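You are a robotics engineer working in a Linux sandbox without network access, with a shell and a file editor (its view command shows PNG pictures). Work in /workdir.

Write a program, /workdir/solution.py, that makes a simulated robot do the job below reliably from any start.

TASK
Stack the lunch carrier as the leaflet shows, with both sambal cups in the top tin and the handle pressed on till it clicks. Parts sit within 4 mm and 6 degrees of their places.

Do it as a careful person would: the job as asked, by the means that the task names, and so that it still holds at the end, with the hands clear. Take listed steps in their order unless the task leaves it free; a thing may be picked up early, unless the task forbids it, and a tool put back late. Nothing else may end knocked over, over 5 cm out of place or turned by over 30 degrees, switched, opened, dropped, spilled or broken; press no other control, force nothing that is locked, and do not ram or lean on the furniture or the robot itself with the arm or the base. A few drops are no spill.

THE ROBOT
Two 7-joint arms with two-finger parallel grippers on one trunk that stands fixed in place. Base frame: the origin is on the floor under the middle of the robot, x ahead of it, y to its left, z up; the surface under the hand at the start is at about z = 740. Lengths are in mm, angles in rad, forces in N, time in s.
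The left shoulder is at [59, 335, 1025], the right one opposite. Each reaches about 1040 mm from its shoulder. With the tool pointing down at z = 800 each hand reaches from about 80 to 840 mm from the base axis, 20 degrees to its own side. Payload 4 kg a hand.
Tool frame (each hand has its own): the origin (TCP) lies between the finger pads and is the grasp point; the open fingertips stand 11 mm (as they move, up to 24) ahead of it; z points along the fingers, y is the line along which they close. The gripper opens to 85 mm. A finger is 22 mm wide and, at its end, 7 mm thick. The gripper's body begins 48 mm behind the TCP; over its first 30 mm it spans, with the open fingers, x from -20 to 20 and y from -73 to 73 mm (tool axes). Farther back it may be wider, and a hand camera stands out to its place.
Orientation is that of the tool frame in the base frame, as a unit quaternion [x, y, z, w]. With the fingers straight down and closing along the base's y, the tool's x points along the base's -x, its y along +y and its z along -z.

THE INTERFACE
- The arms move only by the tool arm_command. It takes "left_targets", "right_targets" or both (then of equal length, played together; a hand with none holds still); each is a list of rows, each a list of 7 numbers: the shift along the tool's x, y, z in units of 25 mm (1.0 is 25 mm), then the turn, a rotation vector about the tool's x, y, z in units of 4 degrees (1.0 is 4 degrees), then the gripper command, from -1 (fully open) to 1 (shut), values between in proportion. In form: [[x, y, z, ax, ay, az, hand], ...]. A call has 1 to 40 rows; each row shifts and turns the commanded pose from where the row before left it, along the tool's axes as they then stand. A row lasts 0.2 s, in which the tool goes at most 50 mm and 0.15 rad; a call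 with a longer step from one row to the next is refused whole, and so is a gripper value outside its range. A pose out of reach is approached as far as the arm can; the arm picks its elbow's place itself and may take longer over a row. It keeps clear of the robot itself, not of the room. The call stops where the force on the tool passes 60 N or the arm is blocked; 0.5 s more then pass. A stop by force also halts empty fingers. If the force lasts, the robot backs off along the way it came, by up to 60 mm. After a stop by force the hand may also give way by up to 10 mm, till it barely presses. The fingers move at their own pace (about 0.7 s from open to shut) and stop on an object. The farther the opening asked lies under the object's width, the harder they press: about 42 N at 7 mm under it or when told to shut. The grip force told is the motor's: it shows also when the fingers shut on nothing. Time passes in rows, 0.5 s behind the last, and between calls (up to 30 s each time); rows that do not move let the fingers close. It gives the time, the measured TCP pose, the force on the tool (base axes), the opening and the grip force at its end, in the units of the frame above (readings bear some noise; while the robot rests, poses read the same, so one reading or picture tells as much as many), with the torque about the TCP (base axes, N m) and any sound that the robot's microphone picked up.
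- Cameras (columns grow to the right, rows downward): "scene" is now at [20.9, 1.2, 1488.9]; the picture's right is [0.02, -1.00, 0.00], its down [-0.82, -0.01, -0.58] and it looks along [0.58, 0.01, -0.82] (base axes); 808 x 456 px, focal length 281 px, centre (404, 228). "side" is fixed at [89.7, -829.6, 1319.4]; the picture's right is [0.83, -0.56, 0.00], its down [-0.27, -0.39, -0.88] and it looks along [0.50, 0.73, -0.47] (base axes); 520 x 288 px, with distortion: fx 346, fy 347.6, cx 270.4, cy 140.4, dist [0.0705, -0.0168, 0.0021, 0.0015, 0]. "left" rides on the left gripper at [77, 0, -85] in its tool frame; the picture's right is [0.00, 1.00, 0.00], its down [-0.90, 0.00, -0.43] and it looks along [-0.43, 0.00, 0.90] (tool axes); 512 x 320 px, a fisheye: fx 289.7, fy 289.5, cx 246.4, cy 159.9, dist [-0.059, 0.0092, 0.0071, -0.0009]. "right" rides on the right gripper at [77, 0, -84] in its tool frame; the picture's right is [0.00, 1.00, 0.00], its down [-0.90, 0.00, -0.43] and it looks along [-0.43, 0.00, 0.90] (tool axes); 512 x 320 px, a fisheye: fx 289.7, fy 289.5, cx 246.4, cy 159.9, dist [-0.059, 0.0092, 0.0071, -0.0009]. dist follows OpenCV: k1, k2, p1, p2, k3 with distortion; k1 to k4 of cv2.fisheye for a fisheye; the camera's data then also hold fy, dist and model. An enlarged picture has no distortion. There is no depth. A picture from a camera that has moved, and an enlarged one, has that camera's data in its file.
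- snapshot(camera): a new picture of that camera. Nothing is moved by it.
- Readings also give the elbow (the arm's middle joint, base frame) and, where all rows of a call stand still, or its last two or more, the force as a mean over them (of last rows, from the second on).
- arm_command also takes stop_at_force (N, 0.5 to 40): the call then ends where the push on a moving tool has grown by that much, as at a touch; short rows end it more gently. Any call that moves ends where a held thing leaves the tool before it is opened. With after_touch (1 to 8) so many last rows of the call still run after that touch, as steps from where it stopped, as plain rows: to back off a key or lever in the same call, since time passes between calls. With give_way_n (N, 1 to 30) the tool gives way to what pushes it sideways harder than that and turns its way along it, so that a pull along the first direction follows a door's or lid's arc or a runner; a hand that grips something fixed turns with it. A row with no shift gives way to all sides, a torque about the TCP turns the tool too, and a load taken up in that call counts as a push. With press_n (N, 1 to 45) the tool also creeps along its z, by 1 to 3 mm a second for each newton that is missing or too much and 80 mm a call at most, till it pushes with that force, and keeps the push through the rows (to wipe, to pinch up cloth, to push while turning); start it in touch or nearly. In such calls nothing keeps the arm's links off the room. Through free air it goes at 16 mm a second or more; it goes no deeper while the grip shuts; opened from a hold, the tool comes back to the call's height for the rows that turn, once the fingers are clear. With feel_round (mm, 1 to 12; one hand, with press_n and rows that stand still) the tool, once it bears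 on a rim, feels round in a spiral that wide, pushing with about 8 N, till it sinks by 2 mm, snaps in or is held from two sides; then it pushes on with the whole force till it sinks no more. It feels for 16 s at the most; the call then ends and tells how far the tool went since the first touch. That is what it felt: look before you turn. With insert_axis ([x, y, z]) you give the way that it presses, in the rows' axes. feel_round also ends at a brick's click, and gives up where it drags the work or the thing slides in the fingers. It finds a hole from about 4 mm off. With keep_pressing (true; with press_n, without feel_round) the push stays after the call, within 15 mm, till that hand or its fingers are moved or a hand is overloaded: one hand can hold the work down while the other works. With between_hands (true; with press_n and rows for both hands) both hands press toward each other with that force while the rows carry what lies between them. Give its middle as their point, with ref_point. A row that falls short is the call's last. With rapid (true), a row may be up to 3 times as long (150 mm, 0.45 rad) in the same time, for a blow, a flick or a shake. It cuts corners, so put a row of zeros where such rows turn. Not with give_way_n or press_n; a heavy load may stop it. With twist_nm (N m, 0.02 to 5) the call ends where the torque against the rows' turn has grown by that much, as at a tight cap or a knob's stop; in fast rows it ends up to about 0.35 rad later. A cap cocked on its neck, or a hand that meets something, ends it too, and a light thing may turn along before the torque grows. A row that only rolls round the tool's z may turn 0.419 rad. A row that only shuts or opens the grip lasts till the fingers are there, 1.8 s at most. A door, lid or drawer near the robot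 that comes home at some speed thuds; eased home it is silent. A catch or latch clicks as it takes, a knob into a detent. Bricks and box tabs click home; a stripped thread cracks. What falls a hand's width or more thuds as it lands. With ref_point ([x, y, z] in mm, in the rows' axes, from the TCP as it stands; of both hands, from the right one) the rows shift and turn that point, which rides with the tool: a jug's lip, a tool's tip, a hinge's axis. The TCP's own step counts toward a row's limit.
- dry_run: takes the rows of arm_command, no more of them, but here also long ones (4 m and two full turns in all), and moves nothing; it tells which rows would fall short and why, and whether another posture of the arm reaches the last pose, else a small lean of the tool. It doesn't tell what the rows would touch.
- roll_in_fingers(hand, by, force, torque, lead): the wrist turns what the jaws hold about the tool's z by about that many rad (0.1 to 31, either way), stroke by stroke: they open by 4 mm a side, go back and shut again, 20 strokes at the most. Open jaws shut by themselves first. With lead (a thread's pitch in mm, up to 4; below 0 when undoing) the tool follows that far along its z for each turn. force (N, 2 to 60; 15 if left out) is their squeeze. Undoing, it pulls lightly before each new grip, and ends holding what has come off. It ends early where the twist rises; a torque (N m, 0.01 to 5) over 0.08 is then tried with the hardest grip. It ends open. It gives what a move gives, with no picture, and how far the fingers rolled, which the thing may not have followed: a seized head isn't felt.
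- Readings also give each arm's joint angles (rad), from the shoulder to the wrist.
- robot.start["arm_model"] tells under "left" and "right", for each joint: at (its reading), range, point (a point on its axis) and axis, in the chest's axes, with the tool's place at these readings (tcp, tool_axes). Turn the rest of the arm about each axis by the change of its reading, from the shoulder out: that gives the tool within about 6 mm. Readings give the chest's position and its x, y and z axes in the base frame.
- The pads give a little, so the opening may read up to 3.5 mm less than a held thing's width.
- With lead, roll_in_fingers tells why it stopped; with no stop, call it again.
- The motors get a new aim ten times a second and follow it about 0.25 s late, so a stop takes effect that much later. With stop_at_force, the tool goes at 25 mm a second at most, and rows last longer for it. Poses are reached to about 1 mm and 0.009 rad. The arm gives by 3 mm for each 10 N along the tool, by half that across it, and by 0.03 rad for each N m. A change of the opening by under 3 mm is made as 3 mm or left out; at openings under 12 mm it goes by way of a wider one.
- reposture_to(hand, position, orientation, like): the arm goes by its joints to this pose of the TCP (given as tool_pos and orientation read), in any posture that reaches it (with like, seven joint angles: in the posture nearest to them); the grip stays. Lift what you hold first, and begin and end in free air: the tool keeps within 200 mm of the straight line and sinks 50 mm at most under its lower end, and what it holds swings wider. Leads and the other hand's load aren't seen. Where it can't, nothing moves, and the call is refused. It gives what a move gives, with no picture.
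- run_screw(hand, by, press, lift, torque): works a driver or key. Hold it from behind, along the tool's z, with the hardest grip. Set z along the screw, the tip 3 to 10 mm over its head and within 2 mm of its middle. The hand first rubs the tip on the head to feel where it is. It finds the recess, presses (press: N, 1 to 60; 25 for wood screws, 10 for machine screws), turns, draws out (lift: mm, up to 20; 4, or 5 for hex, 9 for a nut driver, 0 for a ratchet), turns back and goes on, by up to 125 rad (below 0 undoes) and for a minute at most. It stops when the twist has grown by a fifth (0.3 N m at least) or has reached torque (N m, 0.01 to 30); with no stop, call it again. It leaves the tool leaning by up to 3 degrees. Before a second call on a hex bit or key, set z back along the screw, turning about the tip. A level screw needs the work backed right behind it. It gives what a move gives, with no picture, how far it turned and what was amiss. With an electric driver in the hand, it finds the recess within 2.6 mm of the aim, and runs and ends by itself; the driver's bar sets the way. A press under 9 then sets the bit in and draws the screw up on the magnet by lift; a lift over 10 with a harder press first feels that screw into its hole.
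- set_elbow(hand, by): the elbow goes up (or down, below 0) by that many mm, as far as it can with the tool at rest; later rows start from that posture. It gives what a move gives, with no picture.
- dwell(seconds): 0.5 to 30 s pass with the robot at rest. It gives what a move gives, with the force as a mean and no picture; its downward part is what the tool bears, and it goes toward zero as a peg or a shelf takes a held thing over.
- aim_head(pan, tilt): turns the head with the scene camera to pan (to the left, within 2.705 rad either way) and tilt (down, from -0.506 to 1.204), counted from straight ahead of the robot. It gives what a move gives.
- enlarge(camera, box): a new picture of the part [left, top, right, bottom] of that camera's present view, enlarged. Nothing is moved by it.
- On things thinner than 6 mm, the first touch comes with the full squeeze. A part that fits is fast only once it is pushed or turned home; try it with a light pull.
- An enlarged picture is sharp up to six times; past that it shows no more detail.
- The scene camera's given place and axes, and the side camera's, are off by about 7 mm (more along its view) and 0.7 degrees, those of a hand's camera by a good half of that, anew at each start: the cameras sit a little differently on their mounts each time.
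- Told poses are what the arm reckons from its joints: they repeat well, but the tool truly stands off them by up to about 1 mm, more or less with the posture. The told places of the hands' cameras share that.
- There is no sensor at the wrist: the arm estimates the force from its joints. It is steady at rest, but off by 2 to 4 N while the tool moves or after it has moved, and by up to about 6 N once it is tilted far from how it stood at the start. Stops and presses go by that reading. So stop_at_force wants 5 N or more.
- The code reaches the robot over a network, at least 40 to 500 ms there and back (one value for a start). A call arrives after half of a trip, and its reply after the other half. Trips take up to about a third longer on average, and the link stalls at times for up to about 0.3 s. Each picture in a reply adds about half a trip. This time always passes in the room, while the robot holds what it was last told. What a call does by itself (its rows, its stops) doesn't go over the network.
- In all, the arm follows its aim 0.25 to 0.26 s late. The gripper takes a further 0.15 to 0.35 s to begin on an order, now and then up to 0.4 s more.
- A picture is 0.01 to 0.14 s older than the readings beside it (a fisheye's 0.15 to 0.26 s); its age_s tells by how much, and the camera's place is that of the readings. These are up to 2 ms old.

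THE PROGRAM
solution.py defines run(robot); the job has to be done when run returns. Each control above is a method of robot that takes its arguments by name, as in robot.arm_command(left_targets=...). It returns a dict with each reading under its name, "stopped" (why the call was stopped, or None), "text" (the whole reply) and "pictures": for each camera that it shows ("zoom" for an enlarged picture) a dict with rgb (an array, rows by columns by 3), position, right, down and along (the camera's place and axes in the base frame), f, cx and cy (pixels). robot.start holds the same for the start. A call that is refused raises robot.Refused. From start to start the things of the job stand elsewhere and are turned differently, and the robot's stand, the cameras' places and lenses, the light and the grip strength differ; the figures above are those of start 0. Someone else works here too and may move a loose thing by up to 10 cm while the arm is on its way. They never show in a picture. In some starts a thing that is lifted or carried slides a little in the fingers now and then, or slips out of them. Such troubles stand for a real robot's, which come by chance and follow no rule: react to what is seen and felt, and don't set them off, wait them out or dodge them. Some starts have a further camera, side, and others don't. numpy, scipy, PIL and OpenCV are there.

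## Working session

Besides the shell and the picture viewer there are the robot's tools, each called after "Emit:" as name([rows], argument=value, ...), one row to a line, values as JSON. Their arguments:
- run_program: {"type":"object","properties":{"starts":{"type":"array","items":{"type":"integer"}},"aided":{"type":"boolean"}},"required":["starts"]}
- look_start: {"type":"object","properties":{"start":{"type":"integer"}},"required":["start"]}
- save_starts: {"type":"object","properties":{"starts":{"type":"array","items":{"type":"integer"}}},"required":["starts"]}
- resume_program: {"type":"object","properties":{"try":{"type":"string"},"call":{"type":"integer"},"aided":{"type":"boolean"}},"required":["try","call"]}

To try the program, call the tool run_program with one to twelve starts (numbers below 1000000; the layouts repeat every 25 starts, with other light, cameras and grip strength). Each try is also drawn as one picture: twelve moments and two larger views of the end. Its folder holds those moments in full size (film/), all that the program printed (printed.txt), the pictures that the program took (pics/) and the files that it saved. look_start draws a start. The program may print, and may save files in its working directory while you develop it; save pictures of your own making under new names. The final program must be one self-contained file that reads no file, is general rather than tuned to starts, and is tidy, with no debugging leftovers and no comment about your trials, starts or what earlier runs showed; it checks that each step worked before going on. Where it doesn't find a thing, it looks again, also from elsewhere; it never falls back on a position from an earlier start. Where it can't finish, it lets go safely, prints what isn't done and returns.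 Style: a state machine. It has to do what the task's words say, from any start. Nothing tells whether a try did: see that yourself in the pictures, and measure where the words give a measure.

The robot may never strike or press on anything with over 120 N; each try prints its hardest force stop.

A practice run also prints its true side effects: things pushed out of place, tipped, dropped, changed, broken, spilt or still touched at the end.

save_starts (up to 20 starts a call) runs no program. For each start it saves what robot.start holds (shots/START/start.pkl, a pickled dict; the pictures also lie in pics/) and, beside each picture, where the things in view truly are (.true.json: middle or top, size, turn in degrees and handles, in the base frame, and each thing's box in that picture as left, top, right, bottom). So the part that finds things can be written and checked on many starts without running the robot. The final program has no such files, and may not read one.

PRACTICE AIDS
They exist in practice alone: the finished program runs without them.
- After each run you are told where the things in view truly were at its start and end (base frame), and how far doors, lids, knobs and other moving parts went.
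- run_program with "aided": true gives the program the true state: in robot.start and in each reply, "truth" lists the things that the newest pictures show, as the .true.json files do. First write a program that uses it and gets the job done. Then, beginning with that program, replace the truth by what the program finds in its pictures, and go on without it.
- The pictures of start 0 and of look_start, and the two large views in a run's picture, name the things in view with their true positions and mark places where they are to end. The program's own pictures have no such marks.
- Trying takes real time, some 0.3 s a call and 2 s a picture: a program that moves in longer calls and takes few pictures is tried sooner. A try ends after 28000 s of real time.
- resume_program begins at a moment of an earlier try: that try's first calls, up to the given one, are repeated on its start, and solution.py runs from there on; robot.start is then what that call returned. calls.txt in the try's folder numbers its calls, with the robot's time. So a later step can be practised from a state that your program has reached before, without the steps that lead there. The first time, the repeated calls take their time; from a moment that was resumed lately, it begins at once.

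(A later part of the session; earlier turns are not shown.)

```bash
cd /workdir && cat dev/p1_motion.py
```

```text
# ---------------------------------------------------------------- arms

class Chain:
    """An arm's kinematics; predicts the joint angles along a path of tool poses."""

    EASY = np.array([[-2.9, -2.1, -2.9, 0.33, -2.9, -1.99, -2.97], [2.9, 2.1, 2.9, 2.45, 2.9, 1.99, 2.97]])
    UTMOST = np.array([[-3.0, -2.17, -3.0, 0.19, -3.0, -2.025, -3.03], [3.0, 2.17, 3.0, 2.5, 3.0, 2.025, 3.03]])

    def __init__(self, model, chest):
        self.zero = np.array(model["at"])
        self.points = np.array(model["point"]) + chest
        self.axes = np.array(model["axis"]) / np.linalg.norm(model["axis"], axis=1)[:, None]
        self.cross = np.array([np.cross(np.eye(3), axis) for axis in self.axes])
        self.tcp = np.array(model["tcp"]) + chest
        self.tool = np.array(model["tool_axes"]).T
        self.shoulder = self.points[1]

    def forward(self, joints):
        """The tool's position and axes, the Jacobian with lengths in units of 300 mm, and the elbow."""
        d = (joints - self.zero)[:, None, None]
        turns = np.eye(3) + np.sin(d) * self.cross + (1 - np.cos(d)) * (self.cross @ self.cross)
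        R, shift = np.eye(3), np.zeros(3)
        axes, points = np.empty((7, 3)), np.empty((7, 3))
        for i in range(7):
            axes[i], points[i] = R @ self.axes[i], R @ self.points[i] + shift
            R = R @ turns[i]
            shift = points[i] - R @ self.points[i]
        tcp = R @ self.tcp + shift
        return tcp, R @ self.tool, np.vstack([np.cross(axes, tcp - points).T / 300, axes.T]), points[3]

    def follow(self, joints, path, tight=False):
        """The joints at the path's end and how strained the way is, or None if it can't be gone."""
        low, high = self.UTMOST if tight else self.EASY
        allowed = min(0.0, np.minimum(joints - low, high - joints).min() - 0.02)
        least = np.inf
        for T in path:
            before = joints
            for _ in range(8):
                tcp, R, J, elbow = self.forward(joints)
                E = T[:3, :3] @ R.T
                error = np.r_[(T[:3, 3] - tcp) / 300, (E - E.T)[[2, 0, 1], [1, 2, 0]] / 2]
                if np.abs(error).max() < 3e-3:
                    break
                joints = joints + J.T @ np.linalg.solve(J @ J.T + 1e-3 * np.eye(6), error)
            else:
                return None
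            least = min(least, *(joints - low), *(high - joints))
            if least < allowed or np.abs(joints - before).max() > 0.9 or elbow[2] < self.shoulder[2] + 20:
                return None
        return joints, max(0.0, 1 - least / 0.3) ** 2

    def span(self, T):
        """From the shoulder to the wrist, with the tool at this pose."""
        return T[:3, 3] - 310 * T[:3, 2] - self.shoulder

    def may_reach(self, T, tight=False):
        low, high = (215, 732) if tight else (260, 725)
        return low < np.linalg.norm(self.span(T)) < high

    def awkwardness(self, T):
        """Grows toward the end of the arm's reach, and as the hand's camera turns to face the shoulder."""
        span = self.span(T)
        facing = abs(wrap(heading_of(T) - np.degrees(np.arctan2(-span[1], -span[0]))))
        return max(0, (np.linalg.norm(span) - 640) / 70) ** 2 + max(0, 1 - facing / 35) ** 2


class Link:
    """The robot together with its latest readings."""

    def __init__(self, robot):
        self.robot = robot
        self.state = dict(robot.start)
        self.heard = ""

    def call(self, control, **arguments):
        try:
            reply = getattr(self.robot, control)(**arguments)
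        except self.robot.Refused as refusal:
            raise Setback(f"{control} was refused: {refusal}") from None
        self.state.update(reply)
        self.heard += str(reply.get("heard") or "")
        return reply

    def enlarge(self, camera, whole, pixels):
        """A new picture of that part of the camera's whole picture which holds the pixels."""
        size = whole["rgb"].shape[1::-1]
        box = np.clip([pixels.min(axis=0), pixels.max(axis=0)], 0, size)
        return self.call("enlarge", camera=camera, box=box.ravel().tolist())["pictures"]["zoom"]


class Hand:
    """One arm with its gripper and camera."""

    def __init__(self, link, side):
        self.link, self.side = link, side
        self.sign = 1 if side == "left" else -1
        self.chain = Chain(link.state["arm_model"][side], np.array(link.state["chest position"]))
        self.home = pose(340, 500 * self.sign, 1120, -95 * self.sign, 0, 180)
        self.home_joints = None
        self.opening = 85.0
        self.lens = link.state["pictures"][side]
        self.mount = inverse(self.pose) @ camera_pose(self.lens)
        self.correction = np.eye(4)
        self.calibrated = False

    def reading(self, name):
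        return np.array(self.link.state[f"{self.side}_{name}"], float)

    @property
    def pose(self):
        T = np.eye(4)
        T[:3, :3] = Rotation.from_quat(self.reading("orientation")).as_matrix()
        T[:3, 3] = self.reading("tool_pos")
        return T

    @property
    def joints(self):
        return self.reading("joint angles")

    @property
    def width(self):
        return float(self.reading("grip_width"))

    def row(self, A, B):
        step = inverse(A) @ B
        turn = Rotation.from_matrix(step[:3, :3]).as_rotvec(degrees=True)
        return [*map(float, step[:3, 3] / 25), *map(float, turn / 4), 1 - 2 * self.opening / 85]

    def still(self, count):
        return [self.row(np.eye(4), np.eye(4))] * count

    def rows(self, path, speed):
        """Rows along the path that start and end gently; speed is in mm a row."""
        steps = np.array([gap(A, B) for A, B in itertools.pairwise(path)])
        clock = np.r_[0, np.cumsum(np.maximum(steps[:, 0] / speed, steps[:, 1] / min(7.5, speed / 4)) + 1e-6)]
        count = int(np.ceil(clock[-1])) + (3 if clock[-1] > 1 else 0)
        pace = np.minimum(1, np.minimum(np.arange(count) + 0.7, count - np.arange(count) - 0.3) / 2.5)
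        stops = [path[0]]
        for moment in np.cumsum(pace) / pace.sum() * clock[-1]:
            i = min(np.searchsorted(clock, moment, "right") - 1, len(steps) - 1)
            stops.append(between(path[i], path[i + 1], [min(1, (moment - clock[i]) / (clock[i + 1] - clock[i]))])[0])
        return [self.row(A, B) for A, B in itertools.pairwise(stops)]

    def send(self, rows, **options):
        """Plays the rows; returns why they were stopped, or None."""
        for batch in np.array_split(rows, -(-len(rows) // 40)):
            stopped = self.link.call("arm_command", **{f"{self.side}_targets": batch.tolist()}, **options)["stopped"]
            if stopped:
                return stopped
        return None

    def travel(self, legs, speed=42.0):
        """Goes along the legs of a route through free air."""
        stopped = self.send([row for leg in legs for row in self.rows(leg, speed)] + self.still(1))
        if stopped:
            raise Setback(f"the {self.side} arm was {stopped}")
        distance, angle = gap(self.pose, legs[-1][-1])
        if distance > 10 or angle > 4:
            raise Setback(f"the {self.side} arm fell short by {distance:.0f} mm and {angle:.0f} degrees")

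    def move(self, target, speed=25.0):
        self.travel([line(self.pose, target)], speed)

    def feel(self, target, force, speed=5.0):
        """Goes straight to the target unless it touches something first; returns whether it stopped."""
        return bool(self.send(self.rows(line(self.pose, target), speed), stop_at_force=force))

    def grip(self, opening):
        self.opening = float(np.clip(opening, 0, 85))
        self.send(self.still(1))

    def view(self, points, solids=()):
        """A new picture of the hand's camera, enlarged round these points."""
        local = apply(inverse(self.pose @ self.mount @ self.correction), points)
        flat = np.clip(local[:, :2] / np.maximum(local[:, 2:], 20), (-0.95, -0.48), (0.95, 0.48))
        low, high = flat.min(axis=0) - 0.1, flat.max(axis=0) + 0.1
        square = corners((low[0], high[0]), (low[1], high[1]), (0,))[:, :2]
        lens = self.lens
        matrix = np.array([[lens["f"], 0, lens["cx"]], [0, lens["fy"], lens["cy"]], [0, 0, 1]])
        pixels = cv2.fisheye.distortPoints(square[None], matrix, np.array(lens["dist"], float))[0]
        picture = self.link.enlarge(self.side, lens, pixels)
        return View(picture, self.correction, [(self.width, self.pose), *solids])


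# ---------------------------------------------------------------- planning

# tool: the tool's pose in the part's frame; opening, squeeze, release: the openings before, during
# and after the hold; width: what the fingers then measure; stacks: whether the part can be stacked so.
Grasp = namedtuple("Grasp", "tool opening squeeze release width stacks cost")
Plan = namedtuple("Plan", "hand grasp turn end relay cost")

LUGS = corners((-LUG_END, LUG_END), (0,), (LUG_BOTTOM,))
UNDERSIDES = {
    "tin": np.vstack([ring(TIN_R, -TIN_H, 16), ring(30, -TIN_H, 5), LUGS]),
    "cup": np.vstack([ring(CUP_R, 0, 8), ring(CUP_R - 3, -CUP_H, 8)]),
    "lid": np.vstack([ring(LID_R, -LID_H, 16), ring(30, -LID_H, 5)]),
    "handle": corners(np.linspace(-LUG_END, LUG_END, 7), (-10, 10), (SOCKET_END, -25)),
}
# The height over the table at which a part waits above the carrier.
HOVER = {"tin": POST_TOP + 12 + TIN_H, "cup": POST_TOP + 14, "lid": POST_TOP + 20, "handle": POST_TOP + 14 - SOCKET_END}
# How far the gripper's outline, which is drawn generously at the fingertips, stays over the table in a grasp.
HEADROOM = {"tin": -3, "cup": 4, "lid": -3, "handle": -3}


def outline_of(kind):
    return np.vstack([UNDERSIDES[kind], UNDERSIDES[kind] * (1, 1, 0)])


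def backed(tool):
    """Where the tool stands just before a grasp and just after it."""
    return tool @ pose(z=-70) if is_level(tool) else raised(tool, 32)


def tip_ahead(opening):
    return 24 - 13 * (opening / 85) ** 2


def gripper_outline(opening):
    half = opening / 2
    return np.vstack([
        corners((-11, 11), (-half - 7, -half, half, half + 7), (tip_ahead(opening),)),
        corners((-11, 11), (-half - 13, half + 13), (tip_ahead(opening) - 7,)),
        corners((-18, 18), (-half - 30, half + 30), (tip_ahead(opening) - 45,)),
        corners((-20, 20), (-max(63, half + 31), -30, 0, 30, max(63, half + 31)), (-62,)),
        corners((-56, 40, 68, 100), (-15, 15), (-85,)),
        corners((50, 80), (-46, 0, 46), (-138,)),
        *(ring(45, z, 8) for z in (-110, -170, -220, -270, -320))])


def grasps(name):
    """Ways to hold a part: a tin by its wall, a cup by its sides, the lid by its knob, the handle by its grip."""
    kind, result = kind_of(name), []
    if kind == "tin":
        best = 68 if name == "cream" else 93
        for around, side, lean in itertools.product((best, 40, 135), (1, -1), (0, 10, 20, 27)):
            tool = pose(heading=side * around) @ pose(58.2, 0, -11, -side * 90, lean, 180) @ pose(z=-17)
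            result.append(Grasp(tool, 26, 0, 18, 3.8, around == best, (lean / 25) ** 2))
    elif kind == "cup":
        for lean in (0, 10, -10, 20, -20, 27, -27):
            tool = pose(0, 0, -5, 0, lean, 180) @ pose(z=-14)
            result.append(Grasp(tool, 70, 40, 50, 43.5, True, (lean / 20) ** 2))
        # For a cup that has fallen over: from its side, or from its foot, where it is narrower.
        for lean in (42, -42, 65, -65, 83, -83, 105, -105):
            result.append(Grasp(pose(0, 0, -5, 0, lean, 180) @ pose(z=-14), 62, 40, 52, 43.5, False, 3))
        for lean in (132, -132, 148, -148):
            result.append(Grasp(pose(0, 0, -20, 0, lean, 180) @ pose(z=-14), 62, 37, 50, 40.5, False, 3))
    elif kind == "lid":
        for lean in (0, 15, 30):
            tool = pose(0, 0, KNOB_H - 9, 0, lean, 180) @ pose(z=-15)
            result.append(Grasp(tool, 55, 0, 45, 2 * KNOB_R, True, (lean / 35) ** 2))
    else:
        for heading, lean, roll in itertools.product((0, 180), (0, 12, -12, 22, -22), (0, 10, -10, 18, -18)):
            back = 17 + abs(lean) / 5 + abs(roll) / 4.8
            tool = pose(roll=-93) @ pose(0, 0, 0, heading, lean, 180 + roll) @ pose(z=-back)
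            result.append(Grasp(tool, 34 - abs(roll) / 1.8, 0, 32 - abs(roll) / 2, 2 * GRIP_R,
                                roll == 0 and abs(lean) < 15, (lean / 14) ** 2 + (roll / 9) ** 2))
        # For a handle whose grip lies against the carrier: by one of its sockets, leaning away.
        for end, heading, lean in itertools.product((-POST_X, POST_X), (0, 180), (0, 15, 30, 45)):
            tool = pose(end, 0, SOCKET_END + 1, 0, 0, -93) @ pose(0, 0, 0, 90, lean, 180) @ pose(heading=heading)
            result.append(Grasp(tool @ pose(z=-17 - lean / 6), 30, 0, 26, 11, False, 7 + lean / 30))
    return result


class World:
    """Where the things are, and routes between them."""

    def __init__(self):
        self.loose = {}         # poses of the parts that are neither held nor stacked
        self.frame = None
        self.stacked = {}       # poses of the stacked parts, in the frame's axes
        self.leaflet = set()    # cylinders
        self.known_table = []   # places where a part has stood
        self.attempts = Counter()

    def top_tin(self):
        return next((name for name in TINS[::-1] if name in self.stacked), None)

    def top(self):
        """The uppermost round part of the carrier, and its pose in the frame's axes."""
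        name = "lid" if "lid" in self.stacked else self.top_tin() or "frame"
        return name, self.stacked.get(name, np.eye(4))

    def place(self, name):
        """Where a part belongs, in the frame's axes: the cups and the lid go with the top tin."""
        if kind_of(name) in ("cup", "lid") and TINS[-1] in self.stacked:
            return self.stacked[TINS[-1]] @ inverse(seat_of(TINS[-1])) @ seat_of(name)
        return seat_of(name)

    def solids(self, origin):
        """The frame, the top tin and what lies in or on it, with the frame at that pose."""
        names = [name for name in self.stacked if name not in TINS or name == self.top_tin()]
        return [("frame", origin)] + [(kind_of(name), origin @ self.stacked[name]) for name in names]

    def on_carrier(self, T):
        return np.linalg.norm(T[:2, 3] - self.frame[:2, 3]) < BASE_R

    def on_uprights(self, tin):
        """Whether both uprights pass through the lugs of a tin at this pose."""
        return np.all(np.abs(apply(inverse(self.frame) @ tin, LUGS)) < (POST_X + 8, 9, POST_TOP - 10))

    def tips_covered(self):
        return "handle" in self.stacked or "handle" in self.loose and self.on_carrier(self.loose["handle"])

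    def carrier_shapes(self, margin):
        level = self.stacked[self.top_tin()][2, 3] if self.stacked else BASE_TOP
        shapes = [([(0, 0, 0)], BASE_R, level), ([(-POST_X, 0, 0), (POST_X, 0, 0)], 12 + margin, POST_TOP)]
        if "lid" in self.stacked:
            shapes.append(([(0, 0, 0)], 15, POST_TOP))
        if "handle" in self.stacked:
            shapes.append((corners((-60, -30, 0, 30, 60), (0,), (0,)), 20, POST_TOP + 50))
        return [(self.frame, at, radius, TABLE + top) for at, radius, top in shapes]

    def obstacles(self, without=(), margin=0):
        """Upright cylinders, as rows of x, y, radius and top; the margin widens the frame's uprights."""
        shapes = [] if self.frame is None or "frame" in without else self.carrier_shapes(margin)
        for name, T in self.loose.items():
            if name in without:
                continue
            if name in TINS:
                shapes += [(T, [(0, 0, 0)], TIN_R, T[2, 3]), (T, [(-66, 0, 0), (66, 0, 0)], 11, T[2, 3])]
            elif name == "handle":
                shapes.append((T, corners((-55, -20, 20, 55), (0,), (-40, -10)), 20, T[2, 3] + 14))
            elif name == "lid":
                shapes += [(T, [(0, 0, 0)], LID_R, T[2, 3]), (T, [(0, 0, 0)], 14, T[2, 3] + KNOB_H)]
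            else:
                top = apply(T, UNDERSIDES["cup"])[:, 2].max()
                shapes.append((T, [(0, 0, -CUP_H / 2)], CUP_R + 4 * is_level(T), top))
        cylinders = [(*p[:2], radius, top) for T, at, radius, top in shapes for p in apply(T, at)]
        return np.array(cylinders + sorted(self.leaflet)).reshape(-1, 4)

    @staticmethod
    def lift(path, body, obstacles, aside, above):
        """How far each pose has to rise for the body to clear the table and the obstacles."""
        points = body @ path[:, :3, :3].transpose(0, 2, 1) + path[:, None, :3, 3]
        floor = np.full(points.shape[:2], TABLE)
        low, high = points.min(axis=(0, 1)), points.max(axis=(0, 1))
        for x, y, radius, top in obstacles:
            reach = radius + aside
            if low[0] - reach < x < high[0] + reach and low[1] - reach < y < high[1] + reach:
                near = np.hypot(points[..., 0] - x, points[..., 1] - y) < reach
                floor[near] = np.maximum(floor[near], top)
        return (floor + above - points[..., 2]).max(axis=1)

    def routes(self, start, end, body, obstacles, room):
        """Routes as lists of legs, with their costs: straight up, over everything in the way, straight down."""
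        a, b = vector(start), vector(end)
        short = wrap(b[3] - a[3])
        across = np.array([a[1] - b[1], b[0] - a[0]])
        across /= max(np.linalg.norm(across), 150.0)
        for bow, turn in itertools.product((0, 110, -110, 220, -220), (short, short - np.copysign(360, short))):
            b[3] = a[3] + turn
            count = 3 + int(max((np.linalg.norm(b[:3] - a[:3]) + abs(bow)) / 22, np.abs(b[3:] - a[3:]).max() / 8))
            t = np.linspace(0, 1, count)[:, None]
            way = a + t * (b - a)
            way[:, :2] += np.sin(np.pi * t) * bow * across
            need = way[:, 2] + np.maximum(0, self.lift(poses(way), body, obstacles, 22 * room, 12 * room))
            need = np.maximum(need, np.r_[need[1:], 0])
            run = np.r_[0, np.cumsum(np.linalg.norm(np.diff(way[:, :2], axis=0), axis=1))]
            way[:, 2] = (need - 0.8 * np.maximum(0, np.abs(run - run[:, None]) - 20)).max(axis=1)
            over = poses(way)
            legs = [line(start, over[0]), over, line(over[-1], end)]
            legs = [leg for leg in legs if leg is over or gap(leg[0], leg[-1])[0] > 0.01]
            yield legs, abs(turn) / 900 + abs(bow) / 700

    def route(self, hand, joints, start, end, body, obstacles, tight=False):
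        """The first route that the arm can go: its legs, the joints at its end and its cost.

        A tight route passes nearer to things and to the joints' limits than any plan counts on.
        """
        if not hand.chain.may_reach(end, tight):
            return None
        for legs, cost in self.routes(start, end, body, obstacles, 0.7 if tight else 1.0):
            path = np.concatenate(legs)
            if all(hand.chain.may_reach(T, tight) for T in path[2:]):
                gone = hand.chain.follow(joints, path, tight)
                if gone:
                    return legs, gone[0], cost + gone[1]
        return None

    def vantage(self, hand, tool, target, offset):
        """A free pose with the target at that offset from the TCP, turned like the tool and leaning as needed."""
        upright = tool @ pose(*(apply(inverse(tool), target) - offset))
        away = target - hand.chain.shoulder
        pivot = pose(*target, np.degrees(np.arctan2(away[1], away[0])))
        for lean in range(0, 41, 8):
            T = pivot @ pose(lean=-lean) @ inverse(pivot) @ upright
            T = raised(T, max(0, self.lift(T[None], gripper_outline(85), self.obstacles(), 24, 15)[0]))
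            if np.linalg.norm(hand.chain.span(T)) < 695:
                break
        return T

    def look_pose(self, hand, name, part, tool):
        """Where the hand stands, turned as for the grasp, to see the whole part clear of the fingers."""
        middle = apply(part, [0, 0, -24 if name == "handle" else 0])
        aside = apply(inverse(tool), middle)[1] / 2
        offset = {"cup": (30, 0, 100), "handle": (22, aside, 135)}.get(kind_of(name), (40, aside, 135))
        return self.vantage(hand, tool, middle, offset)

    def ends(self, name, frame=None):
        """The poses in which the part fits the carrier."""
        frame = self.frame if frame is None else frame
        return [frame @ self.place(name) @ pose(heading=h) for h in range(0, 360, 30 if name == "lid" else 180)]

    @staticmethod
    def hover(name, end, relay):
        return raised(end, 40 if relay else TABLE + HOVER[kind_of(name)] - end[2, 3])

    def has_room(self, kind, tool, opening, obstacles, aside):
        """Whether the open gripper touches nothing at a grasp and just before it."""
        path = between(backed(tool), tool, (0, 0.5, 1) if is_level(tool) else (1,))
        return self.lift(path, gripper_outline(opening), obstacles, aside, HEADROOM[kind]).max() <= 0

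    def picks(self, hand, name, part):
        """Grasps of the part that touch nothing else, each with the turn of the part it uses and a cost."""
        kind, in_carrier = kind_of(name), self.on_carrier(part)
        obstacles = self.obstacles((name, "frame") if in_carrier else (name,))
        step = 15 if kind == "cup" and gap(part, self.frame)[0] < 155 else 45
        turns = (0,) if kind == "handle" else (0, 180) if kind == "tin" or in_carrier else range(0, 360, step)
        for grasp, turn in itertools.product(grasps(name), turns):
            tool = part @ pose(heading=turn) @ grasp.tool
            if in_carrier:
                grasp = grasp._replace(opening=grasp.release)
            if hand.chain.may_reach(backed(tool)) and not (in_carrier and not self.fits(name, grasp, tool)):
                for aside, cost in ((22, 0.0), (12, 0.4), (4, 1.5)):
                    if self.has_room(kind, tool, grasp.opening, obstacles, aside):
                        yield grasp, turn, cost
                        break

    def fits(self, name, grasp, tool, frame=None):
        """Whether the hand has room at the carrier; with a cup, it may not lean far toward the nearer upright."""
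        local = inverse(self.frame if frame is None else frame) @ tool
        cup = local @ inverse(grasp.tool)
        return grasp.stacks and not (kind_of(name) == "cup" and -local[0, 2] * np.sign(cup[0, 3]) > 0.2)

    def drops(self, hand, name, grasp, ends, relay):
        """Those of the ends to which the hand may bring the part with this grasp, each with a cost."""
        obstacles = self.obstacles((name,)) if relay else None
        for end in ends:
            tool, over = end @ grasp.tool, self.hover(name, end, relay) @ grasp.tool
            if hand.chain.may_reach(over) and hand.chain.may_reach(tool) and (
                    self.has_room(kind_of(name), tool, grasp.release, obstacles, 15) if relay
                    else self.fits(name, grasp, tool)):
                yield end, hand.chain.awkwardness(over)

    @staticmethod
    def carried(name, grasp):
        return np.vstack([gripper_outline(grasp.width), apply(inverse(grasp.tool), UNDERSIDES[kind_of(name)])])

    def approach(self, hand, name, part, pick, grasp):
        """The joints and the cost after looking at the part and going down to it, or None."""
        joints, start, total = hand.joints, hand.pose, 0.0
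        for stop in self.look_pose(hand, name, part, pick), backed(pick):
            way = self.route(hand, joints, start, stop, gripper_outline(grasp.opening), self.obstacles())
            if not way:
                return None
            joints, start, total = way[1], stop, total + way[2] / 2
        down = hand.chain.follow(joints, line(start, pick))
        return down and (down[0], total + down[1])

    def delivery(self, hand, joints, start, name, grasp, end, relay):
        """The cost of carrying the part to the end, or None."""
        over = self.hover(name, end, relay) @ grasp.tool
        way = self.route(hand, joints, start, over, self.carried(name, grasp), self.obstacles((name,)))
        down = way and hand.chain.follow(way[1], line(raised(over, 8), end @ grasp.tool))
        return down and way[2] + 2 * down[1] + 1e-3

    def plan(self, hands, name, part, ends, relay=False, enough=4):
        """The cheapest of the first few workable ways to pick the part up and bring it to one of the ends."""
        options = []
        for hand in hands:
            drops = {}
            for grasp, turn, cost in self.picks(hand, name, part):
                pick, key = part @ pose(heading=turn) @ grasp.tool, grasp.tool.tobytes()
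                if key not in drops:
                    drops[key] = list(self.drops(hand, name, grasp, ends, relay))
                cost += grasp.cost + hand.chain.awkwardness(pick)
                cost += max(0, self.attempts[name, hand.side, key, relay] - 1)
                options += [(cost + more, hand, grasp, turn, end, pick) for end, more in drops[key]]
        plans, approaches = [], {}
        for guess, hand, grasp, turn, end, pick in sorted(options, key=lambda option: option[0])[:80]:
            key = hand.side, pick.tobytes()
            if key not in approaches:
                approaches[key] = self.approach(hand, name, part, pick, grasp)
            cost = approaches[key] and self.delivery(hand, approaches[key][0], pick, name, grasp, end, relay)
            if cost:
                plans.append(Plan(hand, grasp, turn, end, relay, guess + approaches[key][1] + cost))
                if len(plans) == enough:
                    break
        return min(plans, key=lambda plan: plan.cost, default=None)

    def note_attempt(self, name, plan):
        """A grasp that has been tried again and again counts as dearer, so that another gets its turn."""
        self.attempts[name, plan.hand.side, plan.grasp.tool.tobytes(), plan.relay] += 1

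    def plan_held(self, hand, name, grasp, ends, relay=False):
        """A way to bring the part that the hand holds to one of the ends."""
        for end, cost in sorted(self.drops(hand, name, grasp, ends, relay), key=lambda drop: drop[1]):
            if self.delivery(hand, hand.joints, hand.pose, name, grasp, end, relay):
                return Plan(hand, grasp, 0, end, relay, cost)
        return None

    def free_spots(self, name, way):
        """For each of a few free spots of the table, the best first: the part's poses there."""
        obstacles = self.obstacles((name,))
        spots = corners(np.arange(350, 760, 20), np.arange(-480, 481, 20), (0,))[:, :2]
        spots = spots[Delaunay(self.known_table, qhull_options="QJ").find_simplex(spots) >= 0]
        room = (np.linalg.norm(spots[:, None] - obstacles[:, :2], axis=-1) - obstacles[:, 2]).min(axis=1)
        room -= 30 if kind_of(name) == "cup" else 88
        rank = np.linalg.norm(spots - (480, 0), axis=1) - 3 * np.minimum(room, 50)
        chosen = []
        for spot in spots[room > 0][np.argsort(rank[room > 0])]:
            if len(chosen) < 10 and all(np.linalg.norm(spot - other) > 90 for other in chosen):
                chosen.append(spot)
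                yield [resting(name, *spot, heading, way) for heading in range(0, 360, 45)]

    def plan_relay(self, hands, name, part, way=UPRIGHT):
        """A plan that sets the part down on a free spot from which it can be stacked or, if it lies, set upright."""
        for ends in self.free_spots(name, way):
            while plan := self.plan(hands, name, part, ends, relay=True, enough=1):
                if (self.plan(hands, name, plan.end, self.ends(name), enough=1)
                        or way == ON_ITS_SIDE and self.plan_relay(hands, name, plan.end)):
                    return plan
                ends = [end for end in ends if end is not plan.end and (name in TINS or is_level(end))]
        return None

    def next_move(self, hands, name):
        part = self.loose[name]
        return (self.plan(hands, name, part, self.ends(name)) or self.plan_relay(hands, name, part)
                or name in CUPS and way_of(part) != UPRIGHT and self.plan_relay(hands, name, part, ON_ITS_SIDE))

    def strain(self, hands, frame):
        """How hard it is to reach into the top tin with the frame at this pose."""
        def costs(name):
            for hand, grasp, end in itertools.product(hands, grasps(name), self.ends(name, frame)):
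                over = self.hover(name, end, False) @ grasp.tool
                if self.fits(name, grasp, end @ grasp.tool, frame):
                    yield grasp.cost + hand.chain.awkwardness(over) + 5 * (not hand.chain.may_reach(over))
        return max(min(costs(name)) for name in CUPS)

    def handier_frame(self, hands):
        """A pose for the frame, a little nearer or turned, if it stands almost out of reach; else None."""
        obstacles = self.obstacles(("frame",))
        best, least = None, self.strain(hands, self.frame) - 0.8
        for (x, y), turn in itertools.product([(0, 0), (-35, 0), (-28, 20), (-28, -20), (-18, 0)], (0, 18, -18)):
            frame = pose(x, y) @ self.frame @ pose(heading=turn)
            outline = apply(frame, np.vstack([ring(BASE_R, 0, 24), corners((-LUG_END, LUG_END), (-10, 10), (0,))]))
            room = (np.linalg.norm(outline[:, None, :2] - obstacles[:, :2], axis=-1) - obstacles[:, 2]).min()
            strain = self.strain(hands, frame) + abs(turn) / 60
            if room > 18 and strain < least:
                best, least = frame, strain
        return best
```

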